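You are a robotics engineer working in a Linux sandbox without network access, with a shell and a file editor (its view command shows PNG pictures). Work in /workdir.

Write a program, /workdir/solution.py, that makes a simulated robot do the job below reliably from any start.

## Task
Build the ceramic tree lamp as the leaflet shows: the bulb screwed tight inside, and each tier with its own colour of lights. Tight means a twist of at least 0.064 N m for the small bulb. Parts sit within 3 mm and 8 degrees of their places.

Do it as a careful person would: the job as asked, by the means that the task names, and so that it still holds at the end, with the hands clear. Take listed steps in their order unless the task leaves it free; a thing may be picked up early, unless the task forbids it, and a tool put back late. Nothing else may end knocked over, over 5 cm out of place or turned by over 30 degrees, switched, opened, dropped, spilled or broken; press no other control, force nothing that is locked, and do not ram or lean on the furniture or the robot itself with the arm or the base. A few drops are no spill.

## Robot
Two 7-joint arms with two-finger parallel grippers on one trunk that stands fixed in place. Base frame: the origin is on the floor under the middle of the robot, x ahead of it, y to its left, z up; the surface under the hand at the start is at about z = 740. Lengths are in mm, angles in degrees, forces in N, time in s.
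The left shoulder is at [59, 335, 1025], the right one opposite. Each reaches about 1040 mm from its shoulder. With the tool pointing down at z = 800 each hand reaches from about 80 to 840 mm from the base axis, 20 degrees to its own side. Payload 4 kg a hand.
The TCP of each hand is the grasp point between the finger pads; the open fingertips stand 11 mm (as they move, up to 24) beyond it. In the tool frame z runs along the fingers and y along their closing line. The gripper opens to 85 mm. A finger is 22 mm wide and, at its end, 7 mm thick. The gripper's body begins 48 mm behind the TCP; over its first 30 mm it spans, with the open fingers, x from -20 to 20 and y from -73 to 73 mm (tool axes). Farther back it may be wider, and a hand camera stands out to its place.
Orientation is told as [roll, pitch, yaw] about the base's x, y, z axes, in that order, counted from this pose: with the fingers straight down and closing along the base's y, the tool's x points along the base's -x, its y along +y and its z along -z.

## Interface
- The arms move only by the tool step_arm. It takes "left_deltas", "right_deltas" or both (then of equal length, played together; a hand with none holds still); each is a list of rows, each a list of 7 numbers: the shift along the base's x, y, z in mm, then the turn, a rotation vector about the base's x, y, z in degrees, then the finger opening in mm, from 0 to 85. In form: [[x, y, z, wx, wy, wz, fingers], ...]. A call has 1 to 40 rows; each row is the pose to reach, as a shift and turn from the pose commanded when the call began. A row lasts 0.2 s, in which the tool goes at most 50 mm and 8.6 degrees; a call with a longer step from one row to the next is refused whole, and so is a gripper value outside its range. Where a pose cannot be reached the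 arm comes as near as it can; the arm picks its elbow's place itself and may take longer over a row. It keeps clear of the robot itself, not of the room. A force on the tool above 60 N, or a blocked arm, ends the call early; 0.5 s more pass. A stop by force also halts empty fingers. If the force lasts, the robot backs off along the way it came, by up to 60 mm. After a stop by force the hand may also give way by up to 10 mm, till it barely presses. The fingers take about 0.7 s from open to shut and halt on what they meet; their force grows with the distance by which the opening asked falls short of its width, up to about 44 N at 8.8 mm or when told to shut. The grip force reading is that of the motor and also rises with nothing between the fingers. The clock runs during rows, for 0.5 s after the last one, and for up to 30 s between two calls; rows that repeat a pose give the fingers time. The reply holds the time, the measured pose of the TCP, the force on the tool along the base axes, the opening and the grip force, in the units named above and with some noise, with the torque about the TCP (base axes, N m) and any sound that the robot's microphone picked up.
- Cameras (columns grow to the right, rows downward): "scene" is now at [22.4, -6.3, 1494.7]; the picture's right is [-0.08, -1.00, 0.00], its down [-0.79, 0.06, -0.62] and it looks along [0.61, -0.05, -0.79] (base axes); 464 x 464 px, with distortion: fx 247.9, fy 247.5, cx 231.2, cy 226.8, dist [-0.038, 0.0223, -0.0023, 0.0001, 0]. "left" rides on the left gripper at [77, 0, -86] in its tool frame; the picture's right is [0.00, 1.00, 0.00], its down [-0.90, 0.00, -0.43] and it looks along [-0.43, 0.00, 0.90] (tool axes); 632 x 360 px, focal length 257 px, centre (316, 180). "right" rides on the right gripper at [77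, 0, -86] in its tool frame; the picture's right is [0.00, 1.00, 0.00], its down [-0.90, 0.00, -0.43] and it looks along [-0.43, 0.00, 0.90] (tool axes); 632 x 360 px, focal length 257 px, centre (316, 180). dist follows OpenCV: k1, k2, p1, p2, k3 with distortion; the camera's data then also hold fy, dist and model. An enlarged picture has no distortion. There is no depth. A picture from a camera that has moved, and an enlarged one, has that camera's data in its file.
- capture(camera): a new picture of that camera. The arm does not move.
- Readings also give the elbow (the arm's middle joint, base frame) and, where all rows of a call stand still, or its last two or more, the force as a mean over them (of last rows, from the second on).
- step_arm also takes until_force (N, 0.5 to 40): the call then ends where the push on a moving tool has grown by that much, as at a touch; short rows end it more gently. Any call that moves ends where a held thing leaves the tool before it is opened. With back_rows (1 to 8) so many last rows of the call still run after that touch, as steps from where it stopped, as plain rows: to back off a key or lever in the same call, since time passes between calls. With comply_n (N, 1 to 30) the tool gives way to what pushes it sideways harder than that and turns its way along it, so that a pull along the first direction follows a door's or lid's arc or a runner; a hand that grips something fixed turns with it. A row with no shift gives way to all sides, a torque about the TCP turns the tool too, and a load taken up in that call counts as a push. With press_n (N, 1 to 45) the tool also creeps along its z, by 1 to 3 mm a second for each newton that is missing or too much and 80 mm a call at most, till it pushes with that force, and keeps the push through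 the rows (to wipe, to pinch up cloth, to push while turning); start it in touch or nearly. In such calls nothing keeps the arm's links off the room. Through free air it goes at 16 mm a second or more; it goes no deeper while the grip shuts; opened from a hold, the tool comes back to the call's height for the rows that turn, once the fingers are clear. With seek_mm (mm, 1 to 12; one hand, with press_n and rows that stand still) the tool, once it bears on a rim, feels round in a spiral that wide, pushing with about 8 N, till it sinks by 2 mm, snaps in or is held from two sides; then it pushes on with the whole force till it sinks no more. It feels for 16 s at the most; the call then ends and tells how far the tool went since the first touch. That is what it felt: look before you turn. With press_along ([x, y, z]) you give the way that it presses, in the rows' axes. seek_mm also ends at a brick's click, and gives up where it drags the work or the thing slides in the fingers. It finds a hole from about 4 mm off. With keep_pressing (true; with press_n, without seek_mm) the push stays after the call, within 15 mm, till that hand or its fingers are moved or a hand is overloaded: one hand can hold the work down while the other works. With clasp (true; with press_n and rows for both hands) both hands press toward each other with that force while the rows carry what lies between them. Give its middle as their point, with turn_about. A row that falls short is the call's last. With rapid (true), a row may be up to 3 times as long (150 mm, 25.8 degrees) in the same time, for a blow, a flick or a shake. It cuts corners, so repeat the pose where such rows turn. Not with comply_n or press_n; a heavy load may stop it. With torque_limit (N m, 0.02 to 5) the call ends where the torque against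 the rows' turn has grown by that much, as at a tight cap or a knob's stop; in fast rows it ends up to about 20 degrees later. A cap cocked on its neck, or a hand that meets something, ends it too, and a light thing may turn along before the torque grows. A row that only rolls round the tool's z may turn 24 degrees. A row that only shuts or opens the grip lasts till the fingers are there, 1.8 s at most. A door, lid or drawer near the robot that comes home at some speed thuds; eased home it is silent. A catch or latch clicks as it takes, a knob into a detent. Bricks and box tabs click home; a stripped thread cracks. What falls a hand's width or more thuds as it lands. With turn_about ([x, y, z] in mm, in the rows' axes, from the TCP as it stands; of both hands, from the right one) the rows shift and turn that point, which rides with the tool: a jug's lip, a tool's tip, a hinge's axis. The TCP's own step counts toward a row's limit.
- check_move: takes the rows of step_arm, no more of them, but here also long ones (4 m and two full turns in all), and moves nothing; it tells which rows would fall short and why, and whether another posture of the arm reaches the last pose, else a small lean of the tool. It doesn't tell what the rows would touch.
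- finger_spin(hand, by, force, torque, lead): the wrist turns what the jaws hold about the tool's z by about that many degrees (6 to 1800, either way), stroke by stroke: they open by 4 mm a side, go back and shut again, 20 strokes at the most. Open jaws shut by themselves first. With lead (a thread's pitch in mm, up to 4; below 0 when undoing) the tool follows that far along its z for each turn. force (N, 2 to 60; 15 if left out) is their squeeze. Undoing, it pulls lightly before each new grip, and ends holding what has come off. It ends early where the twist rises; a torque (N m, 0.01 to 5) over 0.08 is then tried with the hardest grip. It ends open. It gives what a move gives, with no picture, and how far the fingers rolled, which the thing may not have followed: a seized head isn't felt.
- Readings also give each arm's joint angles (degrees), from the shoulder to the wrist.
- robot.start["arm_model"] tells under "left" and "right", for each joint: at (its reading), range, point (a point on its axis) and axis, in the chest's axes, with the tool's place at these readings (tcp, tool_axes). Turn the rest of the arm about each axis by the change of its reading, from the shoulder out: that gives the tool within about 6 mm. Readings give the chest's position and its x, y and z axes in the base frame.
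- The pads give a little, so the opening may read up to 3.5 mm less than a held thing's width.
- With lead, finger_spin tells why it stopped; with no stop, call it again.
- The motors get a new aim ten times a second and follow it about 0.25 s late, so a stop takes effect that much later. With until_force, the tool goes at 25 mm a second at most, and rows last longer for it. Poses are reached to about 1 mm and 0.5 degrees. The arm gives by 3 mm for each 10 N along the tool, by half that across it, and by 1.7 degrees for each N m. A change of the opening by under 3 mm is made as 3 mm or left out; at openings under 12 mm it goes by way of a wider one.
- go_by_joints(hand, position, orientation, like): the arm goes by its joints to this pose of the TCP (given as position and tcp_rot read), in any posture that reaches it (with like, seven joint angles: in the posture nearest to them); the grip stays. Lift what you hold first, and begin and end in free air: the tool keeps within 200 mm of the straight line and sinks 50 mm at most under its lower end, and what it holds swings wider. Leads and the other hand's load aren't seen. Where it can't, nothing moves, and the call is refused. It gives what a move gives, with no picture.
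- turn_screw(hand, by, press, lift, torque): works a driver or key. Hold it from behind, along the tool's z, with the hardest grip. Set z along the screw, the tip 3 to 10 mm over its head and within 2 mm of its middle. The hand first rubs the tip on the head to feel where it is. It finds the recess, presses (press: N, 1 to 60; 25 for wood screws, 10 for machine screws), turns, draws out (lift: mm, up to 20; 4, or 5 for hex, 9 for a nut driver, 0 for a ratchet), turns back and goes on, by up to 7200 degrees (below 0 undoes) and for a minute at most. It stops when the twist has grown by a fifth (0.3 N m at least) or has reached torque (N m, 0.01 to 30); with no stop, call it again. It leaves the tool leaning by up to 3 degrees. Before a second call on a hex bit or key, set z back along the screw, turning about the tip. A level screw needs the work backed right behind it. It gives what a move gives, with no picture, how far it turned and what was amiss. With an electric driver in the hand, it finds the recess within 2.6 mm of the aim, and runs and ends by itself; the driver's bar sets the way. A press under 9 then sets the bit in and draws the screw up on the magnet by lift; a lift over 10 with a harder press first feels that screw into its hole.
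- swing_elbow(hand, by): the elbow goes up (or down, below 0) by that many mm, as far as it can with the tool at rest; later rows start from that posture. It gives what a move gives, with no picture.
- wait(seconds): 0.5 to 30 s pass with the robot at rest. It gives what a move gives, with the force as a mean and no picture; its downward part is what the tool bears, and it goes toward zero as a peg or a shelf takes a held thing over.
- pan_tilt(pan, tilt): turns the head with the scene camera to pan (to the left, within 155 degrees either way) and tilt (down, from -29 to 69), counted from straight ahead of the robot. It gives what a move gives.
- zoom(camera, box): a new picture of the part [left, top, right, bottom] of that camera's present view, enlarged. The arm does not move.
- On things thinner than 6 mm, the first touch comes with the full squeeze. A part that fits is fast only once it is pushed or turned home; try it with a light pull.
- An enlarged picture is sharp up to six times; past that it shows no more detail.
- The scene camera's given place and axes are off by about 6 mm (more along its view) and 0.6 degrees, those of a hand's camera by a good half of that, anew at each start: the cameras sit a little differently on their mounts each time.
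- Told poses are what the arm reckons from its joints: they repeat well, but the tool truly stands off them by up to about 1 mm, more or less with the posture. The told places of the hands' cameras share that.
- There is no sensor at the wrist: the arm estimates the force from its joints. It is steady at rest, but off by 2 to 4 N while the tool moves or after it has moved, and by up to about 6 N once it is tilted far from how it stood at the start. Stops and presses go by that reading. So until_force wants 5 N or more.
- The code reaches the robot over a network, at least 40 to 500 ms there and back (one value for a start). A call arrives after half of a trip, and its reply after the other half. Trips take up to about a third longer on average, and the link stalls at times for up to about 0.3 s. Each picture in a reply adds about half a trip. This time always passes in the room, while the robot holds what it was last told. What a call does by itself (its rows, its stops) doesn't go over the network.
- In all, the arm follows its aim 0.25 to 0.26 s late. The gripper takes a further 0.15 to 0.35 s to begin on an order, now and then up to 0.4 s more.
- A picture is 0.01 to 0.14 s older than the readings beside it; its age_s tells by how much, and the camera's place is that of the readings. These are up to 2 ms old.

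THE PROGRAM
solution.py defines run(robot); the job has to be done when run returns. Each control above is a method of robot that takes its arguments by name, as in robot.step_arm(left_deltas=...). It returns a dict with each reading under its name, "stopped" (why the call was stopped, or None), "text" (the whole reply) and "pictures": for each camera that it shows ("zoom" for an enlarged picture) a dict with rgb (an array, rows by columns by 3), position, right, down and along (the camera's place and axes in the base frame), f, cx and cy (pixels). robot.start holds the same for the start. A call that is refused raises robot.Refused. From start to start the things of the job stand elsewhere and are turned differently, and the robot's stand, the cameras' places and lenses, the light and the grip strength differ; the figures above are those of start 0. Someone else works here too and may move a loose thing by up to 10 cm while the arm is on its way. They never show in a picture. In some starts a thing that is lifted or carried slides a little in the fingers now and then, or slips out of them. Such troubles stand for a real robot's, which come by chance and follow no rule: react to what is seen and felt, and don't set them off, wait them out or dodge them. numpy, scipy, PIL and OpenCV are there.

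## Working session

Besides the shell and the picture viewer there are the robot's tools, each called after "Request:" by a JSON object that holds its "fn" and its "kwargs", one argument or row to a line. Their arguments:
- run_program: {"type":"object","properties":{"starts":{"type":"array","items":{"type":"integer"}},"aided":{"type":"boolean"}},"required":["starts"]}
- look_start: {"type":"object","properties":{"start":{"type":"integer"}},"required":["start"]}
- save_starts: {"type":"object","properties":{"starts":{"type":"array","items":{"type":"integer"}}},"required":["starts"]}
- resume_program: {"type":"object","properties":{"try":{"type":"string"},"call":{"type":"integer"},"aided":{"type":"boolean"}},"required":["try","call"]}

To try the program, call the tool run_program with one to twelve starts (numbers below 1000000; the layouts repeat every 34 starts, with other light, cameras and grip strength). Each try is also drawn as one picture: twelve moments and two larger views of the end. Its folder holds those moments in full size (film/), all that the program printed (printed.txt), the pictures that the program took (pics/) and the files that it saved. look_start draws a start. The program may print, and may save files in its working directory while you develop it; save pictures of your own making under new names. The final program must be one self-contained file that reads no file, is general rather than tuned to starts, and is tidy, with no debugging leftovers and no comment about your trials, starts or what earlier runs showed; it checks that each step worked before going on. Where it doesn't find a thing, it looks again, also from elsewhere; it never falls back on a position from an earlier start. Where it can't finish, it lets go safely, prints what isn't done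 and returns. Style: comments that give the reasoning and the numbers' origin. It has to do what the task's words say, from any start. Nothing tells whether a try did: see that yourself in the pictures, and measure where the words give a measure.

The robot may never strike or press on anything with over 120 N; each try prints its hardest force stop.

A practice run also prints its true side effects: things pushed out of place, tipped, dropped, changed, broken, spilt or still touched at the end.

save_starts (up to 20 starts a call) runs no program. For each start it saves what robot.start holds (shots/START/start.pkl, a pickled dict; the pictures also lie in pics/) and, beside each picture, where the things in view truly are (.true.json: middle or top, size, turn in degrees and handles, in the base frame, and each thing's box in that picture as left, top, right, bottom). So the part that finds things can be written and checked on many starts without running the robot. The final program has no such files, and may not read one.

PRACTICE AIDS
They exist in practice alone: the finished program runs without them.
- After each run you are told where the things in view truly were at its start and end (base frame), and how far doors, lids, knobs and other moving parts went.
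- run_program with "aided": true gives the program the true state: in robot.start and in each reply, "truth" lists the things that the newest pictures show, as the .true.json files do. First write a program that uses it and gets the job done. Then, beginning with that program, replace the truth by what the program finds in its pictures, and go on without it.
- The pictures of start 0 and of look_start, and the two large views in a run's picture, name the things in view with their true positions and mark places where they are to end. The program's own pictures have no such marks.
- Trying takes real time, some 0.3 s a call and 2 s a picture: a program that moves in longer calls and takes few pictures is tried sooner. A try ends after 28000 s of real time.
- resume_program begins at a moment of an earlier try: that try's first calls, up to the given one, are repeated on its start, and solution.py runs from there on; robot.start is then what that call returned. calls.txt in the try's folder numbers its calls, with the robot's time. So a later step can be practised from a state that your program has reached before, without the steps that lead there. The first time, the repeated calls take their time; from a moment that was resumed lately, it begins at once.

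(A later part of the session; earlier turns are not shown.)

```bash
cd /workdir/dev/src; cat i_hands.py j_put.py
```

```text
# ---------------------------------------------------------------- taking parts

class Taker(Bench):
    def __init__(self, robot):
        super().__init__(robot)
        self.failures = []                  # (arm, grasp) of the grips that failed in the present step

    def fee(self, arm, grasp):
        """Changing arms and calibrating a camera take time; a grip that failed is likely to fail again."""
        alike = sum(arm is other and norm(grasp.p - failed.p) < 15 and norm(grasp.R - failed.R) < 0.7
                    for other, failed in self.failures)
        return 0.7 * (arm is not self.busy) + 1.5 * (arm.white is None) + 2 * alike

    def nearest_arm(self, place):
        return max(self.arms, key=lambda arm: arm.slack(tool_pose(place, arm.outward(place))) + 15 * (arm is self.busy))

    def look_at(self, arm, targets, frame=None, distance=170.0, skip=0):
        """Goes where the targets are in view and takes a picture that shows the points `frame`."""
        if arm.white is None:
            self.calibrate(arm)
        for pose in itertools.islice(vantages(arm, targets, self.obstacles(), distance), 3 * skip, 3 * skip + 4):
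            try:
                self.travel(arm, pose)
            except NoWay:
                continue
            arm.rest()
            return arm.look(targets if frame is None else frame)
        raise NoWay(f'the {arm.side} hand finds no place to look from')

    def refit(self, view, thing):
        """Corrects a loose part's pose by a picture.  Tells whether the part was seen well enough."""
        fitted, overlap = fit_on_level(view, self.mask_for(view, thing.shape.colour, thing), thing)
        seen = overlap > 0.55 and view.shows(fitted.middle)
        exact = fit_exactly(view, fitted if seen else thing, 10)
        self.last_refit = (overlap, exact is not None)  #D
        if seen or exact:
            thing.pose = exact or fitted.pose
        return bool(seen or exact)

    def measure(self, arm, thing):
        """Looks at the part's neighbours, then closely at the part.  Any of them may have been moved."""
        arm.rest()
        view = arm.look()
        for other in self.loose:
            if other.kind in LIGHTS and norm(other.middle - thing.middle) < 120:
                self.refit(view, other)
        rec('wide', arm, view, self, self.loose)  #D
        if not self.failures[:-1] and any(norm(other.middle - thing.middle) < 70 + other.shape.radius
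                                          for colour in ('green', *LIGHTS) for other in self.strangers(view, colour, STOCK)):
            raise Trouble(f'something has been moved near the {thing}')
        view = arm.look(thing.surroundings)
        before = thing.pose  #D
        if not self.refit(view, thing):
            rec('unseen', arm, view, self, [thing], self.last_refit)  #D
            self.loose.remove(thing)
            raise Trouble(f'the {thing} is not where it was')
        rec('close', arm, view, self, [thing], self.last_refit, thing.pose.p - before.p, wrap(thing.pose.yaw - before.yaw))  #D

    def at_hand(self, kind):
        """The loose parts of a kind.  If none is known, a hand looks from above
        where the head can't see: first behind the lamp, then all round."""
        middle = self.tree[0].pose.p if self.tree else self.centre
        for far, way in itertools.product((140, 280), (0, 60, -60, 120, -120, 180)):
            spot = middle + far * heading(bearing(middle) + way)
            on_table = np.all(self.table[:, :2] @ spot[:2] + self.table[:, 2] < 40)
            if on_table and all(thing.kind != kind for thing in self.loose):
                with contextlib.suppress(NoWay):
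                    view = self.look_at(self.nearest_arm(spot + 100 * UP), [spot], spot + circle(160), distance=250)
                    self.discover(view)
                    rec('search', self.busy, view, self, self.loose, len(self.loose))  #D
        things = [thing for thing in self.loose if thing.kind == kind]
        if not things:
            raise Trouble(f'no {Thing(kind, None)} is in sight')
        return things

    def take(self, plan):
        """Goes to the part, measures it, takes it and lifts it."""
        arm, thing = plan.arm, plan.thing
        hand = thing.pose.inverse() * plan.grasp
        say('take', thing, arm.side, plan.cost, np.array(turn_and_lean(plan.grasp)), plan.grasp.p, plan.width, plan.spread)  #D
        if arm.white is None:
            self.calibrate(arm)
        self.failures.append((arm, plan.grasp))
        arm.grip = min(85.0, plan.width + plan.spread)
        self.travel(arm, plan.grasp.shifted(-STANDOFF * plan.grasp.R[:, 2]))
        self.measure(arm, thing)
        grasp = thing.pose * hand
        back = -grasp.R[:, 2]
        if norm(grasp.p - plan.grasp.p) > 12 or norm(grasp.R - plan.grasp.R) > 0.3 or strain(
                arm, [grasp, grasp.shifted(20 * back)], arm.grip, self.obstacles(thing), leeway=1) == math.inf:
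            raise NoWay(f'the grip on the {thing} has to be chosen anew')
        arm.follow(arm.line(grasp.shifted(0.8 * STANDOFF * back), 10))
        if arm.step(arm.line(grasp.shifted(8 * back), 5) + [grasp.shifted(k * back) for k in (5, 2.5, 0)], until_force=10):
            say(txt(self))  #D
            arm.back_off()
            raise Trouble(f'the fingers met something on their way to the {thing}')
        arm.fingers(0.0)
        if abs(arm.opening - plan.width) > 4:
            say(txt(self))  #D
            arm.fingers(min(85.0, plan.width + plan.spread))
            arm.back_off()
            raise Trouble(f'the fingers did not close on the {thing}')
        self.failures.pop()
        self.loose.remove(thing)
        if thing.kind == 'star' and thing.pose.tilt < 20:       # the pads turn its faces to lie on them
            thing.pose = standing(thing.pose.p, arm.pose.yaw)
        arm.load = Thing(thing.kind, arm.pose.inverse() * thing.pose)
        self.check_load(arm, carried=False)
        arm.follow(arm.line(arm.aim.shifted(30 * UP), 8))

    def check_load(self, arm, carried, also=()):
        """Measures how the part sits in the fingers, in a picture that also shows the points given.
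        One picture can't tell a shift ahead from a slide downward: a part that still stands on
        the table can only be off ahead, and one that has been carried may have slid."""
        arm.rest()
        arm.check_grip()
        held, axes = arm.held, about('z', turn_and_lean(arm.pose)[0])
        view = arm.look(np.vstack([held.surroundings, *also]))
        if held.shape.holes is not None:
            spread = (0.3, 0.3, 1.5, 0.3, 2, 0.5) if carried else (1.5, 2, 0.1, 0.3, 0.5, 2)
            pose, fit = fit_by_holes(view, held, axes, np.array(spread))
        else:
            shifts = [(0, 0), (-1.2, 1.2), (-12, 1.5)] if carried else [(-2.4, 2.4), (-2.1, 2.1), (0, 0)]
            pose, fit = fit_by_edges(view, held, axes, shifts + [(0, 0), (-12 * carried, 12 * carried), (0, 0)])
        rec('hover' if carried else 'gripped', arm, view, self, [Thing(held.kind, pose)], fit, axes.T @ (pose.p - held.pose.p), axes.T @ Rotation.from_matrix(pose.R @ held.pose.R.T).as_rotvec(degrees=True), arm.opening)  #D
        if fit > 0.45:
            arm.load.pose = arm.pose.inverse() * pose
        return view


# ---------------------------------------------------------------- setting parts down

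class Setter(Taker):
    def choose_goal(self, arm, seat):
        """The seat's pose that suits the grip best."""
        points, hand = self.obstacles(), arm.load.pose.inverse()
        costs = [placing_cost(arm, arm.load.kind, goal * hand, arm.opening, goal, seat.rise, points, leeway=1)
                 + abs(wrap((goal * hand).yaw - arm.aim.yaw)) / 300 for goal in seat.poses]
        if min(costs, default=math.inf) == math.inf:
            raise NoWay(f'the {arm.load} does not reach its place in this grip')
        return seat.poses[np.argmin(costs)]

    def aim(self, arm, seat):
        """Brings the load over the seat and measures both there.  Returns the load's goal."""
        def hover():
            return (goal * arm.load.pose.inverse()).shifted(seat.rise * UP)

        goal = self.choose_goal(arm, seat)
        say('put', arm.load, goal.p, np.array(turn_and_lean(hover())))  #D
        self.travel(arm, hover())
        if seat.mouth is None:
            self.check_load(arm, carried=True)
        else:
            height, bore = seat.mouth
            mouth = standing(goal.p + height * UP)
            around = mouth(circle(2 * bore.radius + 8))
            view = self.check_load(arm, carried=True, also=[around])
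            view.paint(view.hidden, arm.held.pieces, 1)
            found = find_hole(view, mouth, bore, 6)
            rec('mouth', arm, view, self, [], None if found is None else found - mouth.p)  #D
            if found is None:               # the load or a finger may hide it
                found = self.peep(arm, mouth, bore, around)
                self.travel(arm, hover())
                self.check_load(arm, carried=True)
            goal = goal.shifted(found - mouth.p)
        arm.follow(arm.line(hover(), 4))
        return goal

    def peep(self, arm, mouth, bore, around):
        """Looks for the mouth from a little aside.  If no such view can be had, the last measurement stands."""
        poses = list(itertools.islice(peeps(arm, mouth(circle(1.3 * bore.radius, count=8)), self.obstacles()), 0, 5, 4))
        for pose in poses:
            self.travel(arm, pose)
            arm.rest()
            view = arm.look(around)
            found = find_hole(view, mouth, bore, 8)
            rec('mouth2', arm, view, self, [], None if found is None else found - mouth.p)  #D
            if found is not None:
                return found
        if poses:
            raise Trouble(f'the hole for the {arm.load} is not where it was')
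        return mouth.p

    def feel_home(self, arm, place):
        """Lowers the load till it bears.  Where it stops short, it is tried again a little to each side."""
        start = 14.0
        for offset in np.vstack([np.zeros(3), circle(1.7, count=6)[[0, 3, 1, 4, 2, 5]], circle(3.4, count=10)]):
            spot = place.shifted(offset)
            arm.follow(arm.line(spot.shifted(start * UP), 5))
            stopped = arm.step(arm.line(spot.shifted(-6 * UP), 1.0), until_force=6)
            high = arm.pose.p[2] - place.p[2]
            say('  feel', offset, stopped and stopped[:30], high, arm.read('ft_force'), arm.opening)  #D
            arm.check_grip()
            if high < -4:
                raise Trouble(f'nothing bears the {arm.load} in its place')
            if high < 3:
                return
            start = high + 3
            arm.follow([spot.shifted(start * UP)])
        raise Stuck(f'the {arm.load} does not go home')

    def stir_home(self, arm, place):
        """Sets a light into a tier.  That tips under less force than the arm can feel, so the stem
        is stirred round just inside the rim, to find the hole, and stops 1 short of its seat."""
        arm.follow(arm.line(place.shifted((STEM + 4) * UP), 4))
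        rim = place.shifted((STEM - 2.5) * UP)
        arm.follow(arm.line(rim, 2) + [rim.shifted(offset) for offset in circle(1.3, count=6)] + [rim])
        stopped = arm.step(arm.line(place.shifted(UP), 1.5), until_force=7)
        arm.rest(); rec('deep', arm, arm.look(arm.held.surroundings), self, [arm.held], stopped, arm.pose.p - place.p, arm.read('ft_force'))  #D
        if arm.pose.p[2] - place.p[2] > 7:
            raise Stuck(f'the {arm.load} does not go home')

    def let_go(self, arm):
        """Opens the fingers and draws them back.  Returns the part that was held."""
        thing = arm.held
        arm.fingers(min(85.0, arm.opening + RELEASE))
        arm.load = None
        return thing

    def seats_aside(self, thing, lying):
        """Where a part can wait, the roomiest places first: on bare table between the other things,
        or in the tray's free holes if it is to stand on its stem."""
        shape, points = thing.shape, self.obstacles(thing, self.tray)
        on_stem = shape.fallen is not None and not lying
        if on_stem:
            spots = self.tray.pose(np.vstack([TRAY_HOLES, TRAY_STAR_HOLE]))
            least, apart = shape.radius + 8, 40
        else:
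            points = np.vstack([points, self.tray.skin])
            spots = plane_grid(standing(self.tray.pose((0, 120, TABLE - TRAY_TOP))), 400, 12).reshape(-1, 3)
            spots = spots[np.all(spots[:, :2] @ self.table[:, :2].T + self.table[:, 2] < -15, axis=1)]
            least, apart = max(shape.radius, shape.height / 2) + 12, 60
        room = KDTree(points[points[:, 2] < TABLE + 80, :2]).query(spots[:, :2])[0]
        far = np.min([np.linalg.norm(spots - arm.shoulder, axis=1) for arm in self.arms], axis=0)
        chosen = []
        for i in np.argsort(0.15 * np.abs(far - 560) - np.minimum(room, 90)):
            if room[i] > least and len(chosen) < 6 and all(norm(spots[i] - spot) > apart for spot in chosen):
                chosen.append(spots[i])
        if on_stem:
            return [Seat(upright_at([spot - STEM * UP], self.tray.pose.yaw), mouth=(STEM, TRAY_HOLE)) for spot in chosen]
        rest = Frame()
        if lying:                           # a round part keeps the side up that is up now
            R = thing.pose.R
            R = about('z', -bearing(R[:, 2])) @ R if abs(thing.pose.tilt - 90) < 20 else shape.fallen
            rest = Frame(-(np.vstack(shape.pieces) @ R[2]).min() * UP - R[:, 2] * shape.height / 2, R)
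        return [Seat([frame * rest for frame in upright_at([spot])]) for spot in chosen]

    def set_aside(self, arm, seat):
        goal = self.aim(arm, seat)
        self.feel_home(arm, goal * arm.load.pose.inverse())
        self.loose.append(Thing(self.let_go(arm).kind, goal))
        arm.back_off()

    def put_away(self, arm):
        """Sets the load down wherever that can be done in the present grip."""
        for lying in {'bulb': [True], 'star': [False, True], **dict.fromkeys(LIGHTS, [False, True])}.get(arm.load.kind, [False]):
            for seat in self.seats_aside(arm.held, lying):
                with contextlib.suppress(NoWay):
                    return self.set_aside(arm, seat)
        raise Trouble(f'there is no place to set the {arm.load} down')

    def plan_stopover(self, thing, seat, limit):
        """Where no one grip suits both the part and its seat, it is set down on the way and taken anew.
        Returns the plan for the first move and its seat, if either move costs less than the limit."""
        points, known, lying = self.obstacles(thing), {}, thing.pose.tilt > 20
        for aside in self.seats_aside(thing, lying):
            costs = []
            for pose in aside.poses[:24 if lying else 24 // thing.shape.sides]:
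                onward = plan_move(self.arms, self.fee, Thing(thing.kind, pose), seat, points,
                                   min(limit, min(costs, default=math.inf) + 1.5), known)
                costs.append(onward.cost if onward else math.inf)
            good = [pose for pose, cost in zip(aside.poses, itertools.cycle(costs)) if cost < min(costs) + 1.5]
            aside = aside._replace(poses=good)
            plan = plan_move(self.arms, self.fee, thing, aside, points, limit) if good else None
            if plan:
                return plan, aside
        return None

    def bring(self, kind, seat, lying):
        """Takes one of the standing or lying parts of this kind in a grip that suits the seat.  Returns the arm."""
        for _ in range(3):
            things = [thing for thing in self.loose if thing.kind == kind and (thing.pose.tilt > 20) == lying]
            best = None
            for thing in sorted(things, key=lambda thing: norm(thing.middle - seat.poses[0].p)):
                best = plan_move(self.arms, self.fee, thing, seat, self.obstacles(thing),
                                 best.cost if best else math.inf) or best
            # Turning a part upright costs about 7 at best.  A stopover has to be plainly better.
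            limit = best.cost - 2.5 if best else math.inf
            ways = (self.plan_stopover(thing, seat, limit) for thing in things if limit > 4 + 5 * lying)
            stopover = next(filter(None, ways), None)
            if stopover:
                say('stopover; direct', best and best.cost)  #D
                self.take(stopover[0])
                self.set_aside(stopover[0].arm, stopover[1])
            elif best:
                self.take(best)
                return best.arm
            else:
                break
        raise Trouble(f'no hand can bring the {Thing(kind, None)} to its place')

    def fetch(self, kind, seat):
        """Takes a part of this kind for the seat.  Returns the arm.  Fallen lights and a
        fallen star are first stood up in the tray, where there is room for a leaning hand."""
        things = self.at_hand(kind)
        if kind != 'bulb' and all(thing.pose.tilt > 20 for thing in things):
            holes = self.seats_aside(things[0], lying=False)
            holes = holes[0]._replace(poses=[pose for hole in holes[:3] for pose in hole.poses])
            self.set_aside(self.bring(kind, holes, lying=True), holes)
        return self.bring(kind, seat, lying=kind == 'bulb')
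```

```bash
cd /workdir/dev/src; cat k_build.py
```

```text
# ---------------------------------------------------------------- building the lamp

class Builder(Setter):
    def __init__(self, robot):
        super().__init__(robot)
        self.switch = None                  # the way that the switch faces, counted from the base's x axis
        self.screwed = 0.0                  # how far the bulb has been turned
        self.tight = False

    def part(self, kind):
        return next(thing for thing in self.tree if thing.kind == kind)

    def steps_left(self):
        """The parts that are not on the lamp yet, in the leaflet's order."""
        kinds = ['base', 'bulb', *(kind for tier, colour in zip(TIERS, self.colours or LIGHTS)
                                   for kind in (tier, *[colour] * 4)), 'tip', 'star']
        for thing in self.tree:
            kinds.remove(thing.kind)
        return kinds

    def seat_for(self, kind):
        base = self.part('base').pose
        if kind == 'bulb':                  # it stands 9 deep in the socket before its thread bites
            return Seat(upright_at([base(37 * UP)]), mouth=(9.0, SOCKET))
        if kind == 'star':                  # on the leaflet it faces the way that the switch does
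            return Seat(upright_at([self.part('tip').pose((42 - STEM) * UP)], base.yaw + self.switch + 90, 2),
                        mouth=(STEM, CAP_HOLE))
        if kind in LIGHTS:
            tier = self.part(TIERS[self.colours.index(kind)])
            places = [place for place in tier.pose(tier.shape.sockets - STEM * UP)
                      if all(norm(place - thing.pose.p) > 10 for thing in self.tree)]
            return Seat(upright_at(places), mouth=(STEM - CHAMFER, HOLE))
        stack = ('base', *TIERS, 'tip')
        below = self.part(stack[stack.index(kind) - 1])
        # Each collar has 2 degrees of play, which is not to add up.  The large tier comes down over the bulb.
        yaw = below.pose.yaw + np.clip(wrap(base.yaw - below.pose.yaw, 90), -1, 1)
        return Seat(upright_at([below.pose(below.shape.shoulder * UP)], yaw, 4), 68.0 if kind == 'large' else 26.0)

    # ---- the base and the bulb

    def move_base(self, pose):
        base, *bulb = self.tree
        base.pose = pose
        for thing in bulb:
            thing.pose = standing((*pose.p[:2], thing.pose.p[2]))

    def measure_base(self):
        """Returns the arm that looked."""
        base = self.part('base')
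        arm = self.nearest_arm(base.pose(90 * UP))
        view = self.look_at(arm, base.pose(circle(23, 46, 4)), base.skin)
        pose = fit_base(view, base.pose, 25)
        rec('base', arm, view, self, self.tree, pose and pose.p, pose and pose.yaw)  #D
        if pose is None:
            raise Trouble('the base is not where it was')
        self.move_base(pose)
        return arm

    def follow_base(self, view):
        """Till the first tier is on, the base may be moved like any loose thing."""
        built, self.tree = self.tree, []
        found = self.strangers(view, 'white', ['base'])
        self.tree = built
        if found and norm(found[0].pose.p - built[0].pose.p) > 4:
            self.move_base(found[0].pose)
            self.switch = None

    def begin_with_base(self):
        if not self.tree:
            self.tree.append(self.at_hand('base')[0])
            self.loose.remove(self.tree[0])
        self.switch = self.find_switch(self.measure_base(), self.tree[0])
        say('switch', wrap(self.tree[0].pose.yaw + self.switch))  #D

    def find_switch(self, arm, base):
        """The switch is in line with one side of the boss.  The head sees the near sides, a hand the others."""
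        def look(view):
            for way in list(unknown):
                side = standing(base.pose.p, base.pose.yaw + way)
                if in_sight(view.camera.p, side((62, 0, 10)), self.obstacles(base)):
                    seen = shows_switch(view, side)
                    if seen is not None:
                        unknown[:] = [way] if seen else [other for other in unknown if other != way]
                    if seen:
                        return

        unknown = [0, 90, 180, 270]
        look(self.head_look(base.surroundings))
        for skip, way in itertools.product((0, 1), list(unknown)):
            if len(unknown) > 1 and way in unknown:
                side = standing(base.pose.p, base.pose.yaw + way)
                with contextlib.suppress(NoWay):
                    look(self.look_at(arm, side([(135, 0, 10)]), side(circle(30, 10, x=62)), skip=skip))
        if len({way % 180 for way in unknown}) != 1:
            raise Trouble('the switch on the base is not in sight')
        return unknown[0]

    def screw_tight(self):
        """Turns the bulb till the twist rises to 0.1 N m twice running: that is well over the 0.064 asked
        for, and under the 0.15 at which the base would turn along on the table.  The thread has a
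        pitch of 2.7 and two and a half turns; a bulb that jams much sooner is cocked, and is set anew."""
        bulb = self.part('bulb')
        place = bulb.pose((29 + fingertips(bulb.shape.width)) * UP)
        arm = self.nearest_arm(place)
        if arm.white is None:
            self.calibrate(arm)
        arm.grip = bulb.shape.width + 20
        grasp = tool_pose(place, arm.outward(place))
        self.travel(arm, grasp.shifted(STANDOFF * UP))
        if arm.step(arm.line(grasp, 4), until_force=10):
            arm.back_off()
            raise Trouble('the fingers met something on their way to the bulb')
        arm.fingers(0.0)
        if abs(arm.opening - bulb.shape.width) > 4:
            arm.fingers(bulb.shape.width + 20)
            arm.back_off()
            self.tree.remove(bulb)
            raise Trouble('the bulb is not in its socket')
        stops = 0
        while stops < 2 and self.screwed < 1800:
            reply = self.link.call('finger_spin', hand=arm.side, by=12 if stops else 360, force=15, torque=0.1, lead=2.7)
            say('  spin', arm.pose.p, arm.pose.yaw, reply['fingers rolled'], reply['stopped'])  #D
            stops = stops + 1 if 'twist' in (reply['stopped'] or '') else 0
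            self.screwed += max(20, abs(reply['fingers rolled']))
        if stops < 2 or self.screwed < 650:
            self.unscrew(arm)
            raise Stuck('the bulb does not run true in its thread')
        self.tight = True
        bulb.pose = bulb.pose.shifted(-7 * UP)
        arm.aim = arm.pose
        arm.fingers(bulb.shape.width + 20)
        arm.back_off()
        self.measure_base()                 # it may have turned along a little

    def unscrew(self, arm):
        """Ends with the bulb in the fingers, over its socket."""
        bulb = self.part('bulb')
        self.link.call('finger_spin', hand=arm.side, by=-min(self.screwed, 1000) - 180, force=15, lead=-2.7)
        say('  unscrew', txt(self))  #D
        self.screwed, arm.aim = 0.0, arm.pose
        arm.fingers(0.0)
        self.tree.remove(bulb)
        arm.load = Thing('bulb', arm.pose.inverse() * standing(arm.pose.p - (29 + fingertips(bulb.shape.width)) * UP))
        arm.step(arm.line(arm.aim.shifted(20 * UP), 2), until_force=5)

    # ---- the other parts

    def add(self, kind):
        """Fetches a part, unless it is in a hand already, sets it on the lamp and checks it there."""
        seat = self.seat_for(kind)
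        arm = self.busy if self.busy and self.busy.load else self.fetch(kind, seat)
        goal = self.aim(arm, seat)
        (self.stir_home if kind in LIGHTS else self.feel_home)(arm, goal * arm.load.pose.inverse())
        thing = Thing(self.let_go(arm).kind, goal)
        self.tree.append(thing)
        arm.back_off()
        if kind != 'bulb':                  # that shows when it is screwed in
            (self.check_ornament if thing.shape.holes is None else self.check_tier)(arm, thing)

    def check_ornament(self, arm, thing):
        """Makes sure that a light or the star stands in its place, if need be from a second side."""
        def shows(view):
            fitted, overlap = fit_on_level(view, self.mask_for(view, thing.shape.colour, thing), thing)
            pose, fit = fit_by_edges(view, thing, np.eye(3), [(-2.4, 2.4)] * 2 + [(0, 0)] * 4)
            rec('placed', arm, view, self, [Thing(thing.kind, pose)], overlap, fit, pose.p - thing.pose.p, fitted.pose.p - thing.pose.p)  #D
            return overlap > 0.6 and norm(fitted.pose.p - thing.pose.p) < 3.5 or fit > 0.6

        arm.rest()
        if not (shows(arm.look(thing.surroundings)) or shows(self.look_at(arm, [thing.middle], thing.surroundings, skip=1))):
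            self.tree.remove(thing)
            raise Trouble(f'the {thing} is not in its place')

    def check_tier(self, arm, thing):
        """Measures a tier or the tip from above.  One that sits high or aslant counts as loose again."""
        view = self.look_at(arm, thing.pose(thing.shape.holes), thing.skin)
        pose, count = fit_by_holes(view, thing, np.eye(3), np.array([5.0, 5, 5, 3, 3, 5]))
        exact = fit_exactly(view, thing, 6)
        rec('seated', arm, view, self, [Thing(thing.kind, pose)], count, pose.p - thing.pose.p, pose.tilt, exact and exact.p - thing.pose.p, exact and wrap(exact.yaw - thing.pose.yaw, 90))  #D
        if exact is None or abs(pose.p[2] - thing.pose.p[2]) > 4 or pose.tilt > 4:
            self.tree.remove(thing)
            if count:
                self.loose.append(Thing(thing.kind, pose))
            raise Trouble(f'the {thing} does not sit in its place')
        thing.pose = standing(exact.p, exact.yaw if thing.kind in TIERS else thing.pose.yaw)

    def inspect(self):
        """A last look, for a light that has come out again."""
        view = self.overview()
        rec('end', None, view, self, [], [str(t) for t in self.tree if t.kind in LIGHTS and self.is_gone(view, t)])  #D
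        self.tree = [thing for thing in self.tree if thing.kind not in LIGHTS or not self.is_gone(view, thing)]
        if self.steps_left():
            raise Trouble('a light is missing from the lamp')

    # ---- the whole job

    def advance(self, tries):
        """Does what is due next, for which so many tries have failed."""
        if self.table is None:
            self.take_stock(aside=8 * tries * (-1) ** tries)
            say('ready', self.colours, [str(t) for t in self.loose if t.pose.tilt > 20], len(self.loose))  #D
        elif self.switch is None:
            self.begin_with_base()
        elif 'bulb' not in self.steps_left() and not self.tight:
            self.screw_tight()
        else:
            self.add(self.steps_left()[0])
        if not self.steps_left():
            self.inspect()

    def recover(self, trouble, tries):
        """A part in the hand gets a second try as it is held; then it is set down.
        After that, and after any other surprise, the whole table is looked at anew."""
        arm = self.busy
        if arm and arm.load:
            arm.rest()
            arm.check_grip()
            if isinstance(trouble, Stuck) and arm.load.kind == 'tip':       # its square is hard to see
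                arm.load.pose = arm.load.pose * standing((0, 0, 0), 45)
            if tries % 2 and not isinstance(trouble, NoWay):
                return
            self.put_away(arm)
        if self.table is not None and not (isinstance(trouble, NoWay) and tries % 2):
            view = self.overview()
            if 0 < len(self.tree) <= 2:
                self.follow_base(view)
            self.survey(view)

    def build(self):
        self.clear_the_view()
        trouble, tries = None, 0
        while self.steps_left():
            try:
                if trouble:
                    self.recover(trouble, tries)
                checkpoint(self)  #D
                self.advance(tries)
                trouble, tries, self.failures = None, 0, []
            except Trouble as new:
                trouble, tries = new, tries + 1
                if tries == 8:
                    raise
                print(f'Trying again: {trouble}.')
                say('TROUBLE', self.busy and (self.busy.pose.p, self.busy.opening))  #D

    def retire(self):
        """Sets down what is held and takes the hand away, as far as that can be done."""
        with contextlib.suppress(Trouble):
            if self.busy and self.busy.load:
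                self.put_away(self.busy)
            self.park()


def run(robot):
    begin(robot)  #D
    if RESUME: Builder.__init__ = lambda s, r: None  #D
    builder = Builder(robot)
    if RESUME: builder = resumed(robot)  #D
    try:
        builder.build()
        print('The lamp is built.')
    except Trouble as trouble:
        builder.retire()
        left = [str(Thing(kind, None)) for kind in builder.steps_left()]
        print(f'Given up: {trouble}.  Not on the lamp: {", ".join(left)}.' + ('' if builder.tight else '  The bulb is not tight.'))
    finish(builder)  #D
```

```bash
cd /workdir/dev/src; cat g_bench.py
```

```text
# ---------------------------------------------------------------- the bench: what is where

HEAD_HEIGHT = 1495.0                # of the scene camera, from the task
COLOURS = ('green', 'white', *LIGHTS)


class Bench:
    """The robot at its table, and what it knows of the things there."""

    def __init__(self, robot):
        self.link = Link(robot)
        self.arms = [Arm(self.link, side) for side in ('left', 'right')]
        self.busy = None                    # the arm that is out over the table
        self.head_fix, self.head_white = Frame(), white_of(robot.start['pictures']['scene']['rgb'])
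        self.centre = None                  # rough middle of the parts
        self.tray = self.leaflet = self.wood = None
        self.colours = None                 # of the lights, for each tier from the bottom up
        self.table = None                   # the sides of the area that is surely table
        self.backdrop = np.zeros((0, 3))    # points of the leaflet and of what stands behind it
        self.loose, self.tree = [], []

    def obstacles(self, *without):
        return np.vstack([self.backdrop] + [t.skin for t in (self.tray, *self.loose, *self.tree) if t not in without])

    # ---- moving

    def parking(self, arm):
        """Beside the table and out of the head's sight."""
        way = bearing(self.centre) + 50 * arm.sign
        return tool_pose(arm.shoulder + 300 * heading(way) + 55 * UP, way)

    def park(self):
        arm, self.busy = self.busy, None
        if arm:
            try:
                arm.follow(route(arm, self.parking(arm), self.obstacles()))
            except Trouble:
                self.busy = arm
                raise

    def travel(self, arm, goal):
        """Only one arm is over the table at a time, so they never meet."""
        if self.busy is not arm:
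            self.park()
            self.busy = arm
        arm.follow(route(arm, goal, self.obstacles()))
        arm.raise_elbow()

    # ---- the head's view

    def overview(self):
        """One large picture of the table, put together from nine enlarged ones, 330 wide each."""
        self.park()
        whole = View(self.link.call('capture', camera='scene')['pictures']['scene'])
        middle, side = whole.project(self.centre + 50 * UP), int(330 * whole.scale(self.centre))
        tiles = []
        for offset in itertools.product((0, -1, 1), repeat=2):
            corner = np.round(middle + (np.array(offset) - 0.5) * side).astype(int)
            box = [int(v) for v in (*(corner - 2), *(corner + side + 2))]
            tiles.append(self.link.call('zoom', camera='scene', box=box)['pictures']['zoom'])
        first, width = tiles[0], len(tiles[0]['rgb'])
        margin = int(0.9 * width)
        blank = np.zeros((width + 2 * margin, width + 2 * margin, 3), np.uint8)
        large = View(dict(first, rgb=blank, cx=first['cx'] + margin, cy=first['cy'] + margin),
                     self.head_fix, self.head_white)
        for tile in map(View, tiles[::-1]):
            ratio = large.f / tile.f
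            cv2.warpAffine(tile.rgb, np.c_[ratio * np.eye(2), large.middle - ratio * tile.middle],
                           tuple(large.size), large.rgb, borderMode=cv2.BORDER_TRANSPARENT)
        return large

    def head_look(self, points):
        """A picture by the head, enlarged to these points."""
        self.park()
        uv = View(self.link.call('capture', camera='scene')['pictures']['scene'], self.head_fix).project(points)
        box = [int(v) for v in (*(uv.min(0) - 8), *(uv.max(0) + 8))]
        return View(self.link.call('zoom', camera='scene', box=box)['pictures']['zoom'], self.head_fix, self.head_white)

    def clear_the_view(self):
        """Finds the table by the green parts, and takes the arms out of the way."""
        picture = self.link.robot.start['pictures']['scene']
        for pan in (0, -50, 50, None):
            view = View(picture, white=self.head_white)
            r, g, b = view.channels
            green = view.at_height(np.argwhere((g > 1.45 * r) & (g > 1.15 * b) & (g > 25))[:, ::-1], TABLE + 25)
            green = green[np.hypot(*green[:, :2].T) < 1000]     # what is farther is out of reach
            if len(green) > 30:
                break
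            if pan is None:
                raise Trouble('no green parts are in sight')
            self.link.call('pan_tilt', pan=pan, tilt=45)
            picture = self.link.call('capture', camera='scene')['pictures']['scene']
        self.centre = green.mean(0)
        for arm in self.arms:
            arm.unwind()
            arm.go(self.parking(arm))

    def take_stock(self, aside):
        """Finds all things, with the head turned to the table or by `aside` past it, and calibrates the cameras."""
        self.link.call('pan_tilt', pan=bearing(self.centre) + aside,
                       tilt=math.degrees(math.atan2(HEAD_HEIGHT - TABLE - 60, norm(self.centre[:2]))))
        self.head_fix = Frame()
        view = self.overview()
        self.take_in(view)
        self.calibrate(min(self.arms, key=lambda arm: abs(norm(arm.shoulder - self.tray.pose.p) - 500)))
        self.calibrate_head(view)
        self.take_in(view)
        feet = np.vstack([self.leaflet[:2], *self.tray.pieces, *(thing.pose.p for thing in self.loose)])
        self.table = ConvexHull(feet[:, :2]).equations

    def take_in(self, view):
        """Takes all things from the head's picture."""
        tray, sheet = find_tray(view, self.centre), find_leaflet(view)
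        if tray is None or sheet is None:
            raise Trouble('the tray or the leaflet is not in sight')
        self.tray = Thing('tray', tray)
        self.wood = view.tint(plane_grid(tray, 36, 3)) / view.white      # a colour card for the hands' cameras
        self.colours = read_colours(view, sheet)
        rear = standing(sheet[:2].mean(0), bearing(sheet[1] - sheet[0]))
        self.leaflet = np.vstack([sheet, sheet[:2] + 300 * rear.R[:, 1]])    # it stands like a tent
        # Jars stand behind the leaflet's line, partly hidden: that whole end of the table is kept clear of.
        self.backdrop = np.vstack([skin_of([np.vstack([sheet, sheet + 10 * rear.R[:, 1]])], 12),
                                   rear(skin_of([block(-380, 380, 50, 200, 0, 130)], 20))])
        self.loose = []
        self.survey(view)

    def calibrate_head(self, view):
        """The head's camera may be 20 off at the table; the tray, as the hand measured it, sets it right."""
        rough = find_tray(view, self.centre)
        holes = [(find_hole(view, standing(rough(hole)), TRAY_HOLE, 5), self.tray.pose(hole)) for hole in TRAY_HOLES]
        seen, true = np.array([pair for pair in holes if pair[0] is not None]).transpose(1, 0, 2)
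        uv = view.project(seen)

        def misses(x):
            view.camera = view.told * Frame(x[:3], turned(x[3:]))
            return np.r_[(view.project(true) - uv).ravel() / 0.4, x / (5, 5, 8, 0.6, 0.6, 0.6)]

        x = least_squares(misses, np.zeros(6)).x
        self.head_fix = Frame(x[:3], turned(x[3:]))
        view.camera = view.told * self.head_fix

    def mask_for(self, view, colour, thing=None):
        """The colour's mask, unknown where the leaflet, other known parts of that
        colour, or parts in front of the thing may be what the picture shows."""
        mask = view.mask(colour)
        if colour == 'green':           # glints and the white sockets belong to the green parts
            closed = cv2.morphologyEx(np.uint8(mask == 1), cv2.MORPH_CLOSE, np.ones((5, 5), np.uint8))
            mask[(filled(closed) > 0) & (mask == 0)] = 1
        view.paint(mask, [self.leaflet], UNKNOWN, wider=0.01 * view.f)
        for other in (*self.loose, *self.tree):
            if other is thing or (other.middle - view.camera.p) @ view.camera.R[:, 2] < 40:
                continue
            alike = other.shape.colour == colour or (colour == 'white' and other.shape.colour == 'green')
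            if alike or (thing and norm(other.middle - view.camera.p) < norm(thing.middle - view.camera.p)):
                cover = np.zeros_like(mask)
                view.paint(cover, other.pieces, 1, wider=3 * alike * view.scale(other.middle))
                mask[(cover > 0) & (alike | (mask == 0))] = UNKNOWN
        return mask

    def is_gone(self, view, thing):
        """Whether the picture plainly shows that the thing is not where it was."""
        outline = np.zeros_like(view.hidden)
        view.paint(outline, thing.pieces, 1)
        if not outline.any() or view.shows(thing.skin).mean() < 0.6:
            return False
        seen = self.mask_for(view, thing.shape.colour, thing)[outline > 0]
        return np.mean(seen == 0) > 0.7

    def strangers(self, view, colour, kinds):
        """The parts that explain those patches of a colour which no known part does, the best fits first."""
        mask, found = self.mask_for(view, colour), []
        for blob in blobs(np.uint8(mask == 1), 20):
            middle = view.at_height(blob.mean(0), TABLE + 20)
            area = len(blob) / view.scale(middle) ** 2
            x, y, _ = self.tray.pose.inverse()(middle)
            if {'green': 700, 'white': 350}.get(colour, 70) < area < 25000 and abs(x) < 450 and -200 < y < 380:
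                fitting = [kind for kind in kinds if SHAPES[kind].colour == colour
                           and 0.3 < area / (SHAPES[kind].radius * SHAPES[kind].height) < 7]
                alone = np.where(mask == UNKNOWN, mask, 0)
                alone[blob[:, 1], blob[:, 0]] = 1
                thing, overlap = identify(view, alone, blob.mean(0), fitting, self.tray.pose)
                if overlap > 0.55 and view.shows(thing.skin).mean() > 0.7:
                    found.append((overlap, thing))
        return [thing for _, thing in sorted(found, key=lambda fit: -fit[0])]

    def discover(self, view):
        """Adds the missing parts that a picture shows."""
        for colour in COLOURS:
            for thing in self.strangers(view, colour, [kind for kind in STOCK if self.missing(kind)]):
                if self.missing(thing.kind):
                    if thing.shape.holes is not None or thing.kind in ('base', 'bulb'):
                        thing.pose = fit_exactly(view, thing, 15) or thing.pose
                    self.loose.append(thing)

    def survey(self, view):
        """Lists the loose parts anew.  Those that don't show stay as they were, unless their place is plainly empty."""
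        known, self.loose = self.loose, [thing for thing in self.loose if thing.pose.p[2] > TRAY_TOP + 10]
        self.discover(view)
        for thing in known:
            found = any(other.kind == thing.kind and norm(other.middle - thing.middle) < 20 for other in self.loose)
            if self.missing(thing.kind) and not found and not self.is_gone(view, thing):
                self.loose.append(thing)
        rec('over', None, view, self, self.loose + self.tree, len(self.loose))  #D

    def missing(self, kind):
        """How many parts of this kind are not accounted for."""
        loads = [arm.load for arm in self.arms if arm.load]
        return STOCK[kind] - sum(thing.kind == kind for thing in (*self.loose, *self.tree, *loads))

    # ---- the hands' cameras

    def calibration_poses(self, arm):
        """Seven poses from which the hand sees the tray, as unlike as can be.  The first shows the most of it."""
        def holes_seen(pose):
            seen = arm.camera(pose).inverse()(holes)
            return np.all(np.abs(seen[:, :2] / seen[:, 2:] + (0, 0.2)) < (1.05, 0.38), axis=1).sum()

        holes, points, out = self.tray.pose(TRAY_HOLES), self.obstacles(), arm.outward(self.tray.pose.p)
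        poses = [arm.pose_to_see(self.tray.pose((x, 0, 0)), distance, out + turn, lean) for distance in (200, 150, 250)
                 for lean in (15, 0, 35, -20) for turn in range(-120, 121, 30) for x in (0, -60, 60)]
        poses = [pose for pose in poses if holes_seen(pose) >= 7 and is_free(arm, pose, points, 25, slack=5)]
        chosen = sorted(poses, key=holes_seen, reverse=True)[:1]
        while 0 < len(chosen) < 7:
            chosen.append(max(poses, key=lambda pose: min(
                norm(pose.R - other.R) + norm(pose.R[:, 2] - other.R[:, 2]) + norm(pose.p - other.p) / 200 for other in chosen)))
        return chosen[:1] + sorted(chosen[1:], key=lambda pose: wrap(turn_and_lean(pose)[0] - out))

    def calibrate(self, arm):
        """Finds where the hand's camera truly sits, by looking at the tray's holes from several sides."""
        rough, white, sightings = self.tray.pose, None, []
        for pose in self.calibration_poses(arm):
            try:
                self.travel(arm, pose)
            except NoWay:
                continue
            arm.rest()
            view = arm.look(rough(TRAY_HOLES * 1.2))
            seen, holes = find_pattern(view, rough, 170, TRAY_HOLE, TRAY_HOLES,
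                                       lambda trial: 1 - norm(trial.p - rough.p) / 20 - norm(trial.R - rough.R) * 5)
            if len(holes) >= 4 and norm(seen.p - rough.p) < 40:
                sightings += [(view, number, view.project(hole)) for number, hole in holes.items()]
                if white is None:
                    rough, white = seen, view.tint(plane_grid(seen, 36, 3)) / self.wood
        if len({view for view, _, _ in sightings}) < 3:
            raise Trouble(f'the {arm.side} camera could not be calibrated')

        def misses(x):
            fix, tray = Frame(x[:3], turned(x[3:6])), standing(rough.p + x[6:9], rough.yaw + x[9])
            for view, _, _ in sightings:
                view.camera = view.told * fix
            off = [(view.project(tray(TRAY_HOLES[k])) - uv) / view.scale(tray.p) for view, k, uv in sightings]
            return np.r_[np.ravel(off) / 0.5, x[:6] / (3, 3, 5, 0.4, 0.4, 0.4), (tray.p[2] - TRAY_TOP) / 0.4]

        x = least_squares(misses, np.zeros(10), loss='soft_l1').x
        arm.fix, self.tray.pose = Frame(x[:3], turned(x[3:6])), standing(rough.p + x[6:9], rough.yaw + x[9])
        arm.white = white
        print('calibration', arm.side, x.round(2), self.tray.pose.p.round(2), len(sightings), np.std(misses(x)[:-7]) * 0.5)  #D
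```

```bash
cd /workdir; cut -c1-230 runs/025_start230/log.txt | sed -n 1,130p
```

```text
   19 == step base after call 6
   20   #0 over 19
calibration left [ 4.2 -0.5 -5.1  0.   0.2 -0.1 -3.  -4.2  0.2  0.2] [589.6  47.9 758.2] 63 0.14250096056491815
   61   #1 over 19
   61 ready (red yellow blue) (bulb) 19
   61 == step base after call 39
calibration right [ 1.2  0.2 -1.9 -0.4 -0.1 -0.2 -0.8  0.8  1.   0.2] [590.8  47.8 759. ] 70 0.16004659943806643
  111   #2 base [683.4 -51.9 740.0] -130.48
  118 switch 139.52
  118 == step bulb after call 70
  118 stopover; direct None
  118 take bulb left 7.97 [72.3 24.0] [745.1 280.3 763.1] 59.00 16.00
  135   #3 wide
  135   #4 close (0.72 True) [0.9 -0.3 0.0] -1.27
  142   #5 gripped 0.63 [-0.2 -0.4 0.0] [0.0 0.0 0.0] 58.80
  144 put bulb [619.5 -262.3 751.9] [-29.9 23.8]
  152   #6 hover 0.73 [0.0 0.3 1.1] [0.0 0.0 0.0] 58.80
  160   feel [0.0 0.0 0.0] None -0.16 [0.7 1.8 6.4] 58.80
  163 take bulb right 8.07 [-120.0 -16.0] [599.8 -296.6 767.7] 21.60 16.00
  176   #7 wide
  176   #8 close (0.61 False) [-0.4 11.5 0.0] -4.30
Trying again: the grip on the bulb has to be chosen anew.
  176 TROUBLE ([593.5 -307.4 810.2] 37.20)
  176 == step bulb after call 96
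  176 take bulb right 7.58 [55.7 32.0] [593.9 -287.8 767.6] 21.60 16.00
  189   #9 wide
  189   #10 close (0.86 True) [-5.9 -8.1 0.0] 4.44
Trying again: the grip on the bulb has to be chosen anew.
  189 TROUBLE ([580.3 -307.5 805.0] 37.20)
  195   #11 over 18
  195 == step bulb after call 114
  195 take bulb right 10.80 [-118.6 -16.0] [594.0 -292.3 766.7] 21.60 16.00
  208   #12 wide
  208   #13 close (0.60 False) [9.6 13.0 0.0] -4.31
Trying again: the grip on the bulb has to be chosen anew.
  208 TROUBLE ([588.0 -302.7 810.0] 37.20)
  208 == step bulb after call 118
  208 take bulb right 7.39 [-122.9 -16.0] [600.5 -278.7 770.6] 21.60 16.00
  212   #14 wide
  212   #15 close (0.64 True) [-9.5 -12.7 0.0] 3.70
Trying again: the grip on the bulb has to be chosen anew.
  212 TROUBLE ([593.7 -288.7 813.9] 37.20)
  216   #16 over 18
  216 == step bulb after call 133
  216 stopover; direct 12.90
  216 take bulb right 1.56 [61.6 0.0] [596.2 -288.3 769.3] 21.60 16.00
  239   #17 wide
  239   #18 close (0.81 True) [-0.5 -1.4 0.0] -1.15
  245   #19 gripped 0.55 [0.3 0.1 0.0] [0.0 0.0 0.0] 21.20
  246 put bulb [630.3 -273.1 751.9] [30.0 -0.1]
  250   #20 hover 0.57 [-0.0 -0.1 -0.5] [0.0 0.5 0.0] 21.20
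  257   feel [0.0 0.0 0.0] stopped in row 20 (right hand) -0.96 [0.0 -0.7 1.3] 21.20
  260 take bulb right 7.69 [-150.0 -16.0] [595.6 -293.2 769.6] 21.60 16.00
  269   #21 wide
  269   #22 close (0.66 False) [9.8 4.3 0.0] -3.39
  276   #23 gripped 0.11 [1.9 -0.4 0.0] [0.0 0.0 0.0] 21.20
  277 put bulb [683.4 -51.9 777.0] [-45.0 74.0]
  285   #24 hover 0.31 [6.4 -0.7 2.3] [-0.0 -10.5 0.0] 21.20
  285   #25 mouth None
  287   #26 hover 0.11 [0.0 -0.2 -9.5] [0.0 0.0 0.0] 21.20
  294   feel [0.0 0.0 0.0] None -8.74 [-2.0 -0.5 -0.7] 21.20
Trying again: nothing bears the bulb in its place.
  294 TROUBLE ([670.6 -41.2 809.1] 21.20)
  295 == step bulb after call 174
  295 put bulb [683.4 -51.9 777.0] [-45.0 74.0]
  298   #27 hover 0.18 [0.0 -1.1 -1.7] [0.0 0.0 0.0] 21.20
  298   #28 mouth None
  300   #29 hover 0.18 [0.0 -0.8 -2.4] [0.0 0.0 0.0] 21.20
  308   feel [0.0 0.0 0.0] None -6.24 [0.0 -2.1 -4.5] 21.20
Trying again: nothing bears the bulb in its place.
  308 TROUBLE ([671.1 -40.1 811.6] 21.20)
  309 put bulb [619.5 -262.3 751.9] [-120.0 -16.0]
  317   #30 hover 0.39 [0.0 0.4 -5.8] [0.0 1.5 -0.0] 21.20
  324   feel [0.0 0.0 0.0] stopped in row 19 (right hand) -0.20 [-0.8 -1.6 1.1] 21.20
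  331   #31 over 18
  331 == step bulb after call 204
  346   #32 base [635.9 -129.0 740.0] -163.07
  363 switch -163.07
  363 == step bulb after call 219
  363 take bulb right 9.54 [-118.6 -16.0] [595.1 -306.1 770.6] 21.60 16.00
  370   #33 wide
  370   #34 close (0.62 False) [9.0 11.2 0.0] -4.72
Trying again: the grip on the bulb has to be chosen anew.
  370 TROUBLE ([589.3 -316.3 813.5] 38.00)
  370 == step bulb after call 223
  370 take bulb right 7.76 [56.6 24.0] [599.7 -295.4 769.6] 21.60 16.00
  380   #35 wide
  380   #36 close (0.73 True) [-8.3 -12.1 0.0] 3.10
Trying again: the grip on the bulb has to be chosen anew.
  380 TROUBLE ([589.3 -310.2 810.8] 38.00)
  385   #37 over 18
  385 == step bulb after call 240
  398   #38 base [636.0 -129.1 740.0] -163.01
  415 switch -163.01
  415 == step bulb after call 255
  415 take bulb right 9.51 [-118.6 -16.0] [595.2 -306.0 770.6] 21.60 16.00
  420   #39 wide
  420   #40 close (0.63 False) [8.3 10.4 0.0] -4.45
Trying again: the grip on the bulb has to be chosen anew.
  420 TROUBLE ([589.0 -316.9 813.2] 38.00)
  420 == step bulb after call 259
  420 take bulb right 7.98 [56.9 24.0] [599.8 -295.6 767.7] 21.60 16.00
  433   #41 wide
  433   #42 close (0.73 True) [-7.7 -11.6 0.0] 2.80
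Trying again: the grip on the bulb has to be chosen anew.
  433 TROUBLE ([589.5 -310.4 808.6] 38.00)
  439   #43 over 18
  439 == step bulb after call 277
  452   #44 base [635.8 -129.0 740.0] -163.11
  470 switch -163.11
  470 == step bulb after call 292
  470 take bulb right 9.50 [-118.5 -16.0] [595.2 -306.1 770.6] 21.60 16.00
  475   #45 wide
  475   #46 close (0.62 False) [8.2 10.3 0.0] -4.62
Trying again: the grip on the bulb has to be chosen anew.
  475 TROUBLE ([589.0 -316.4 813.5] 38.00)
  475 == step bulb after call 296
  475 take bulb right 7.99 [56.9 24.0] [599.6 -295.7 767.7] 21.60 16.00
  488   #47 wide
  488   #48 close (0.71 True) [-7.8 -11.3 0.0] 3.03
Trying again: the grip on the bulb has to be chosen anew.
  488 TROUBLE ([589.0 -310.3 808.5] 38.00)
  494   #49 over 18
  494 == step bulb after call 314
  507   #50 base [636.1 -129.2 740.0] -163.10
  525 switch -163.10
  525 == step bulb after call 329
  525 take bulb right 9.05 [-118.3 -16.0] [595.5 -305.6 768.6] 21.60 16.00
  531   #51 wide
  531   #52 close (0.62 False) [8.5 10.3 0.0] -4.71
```

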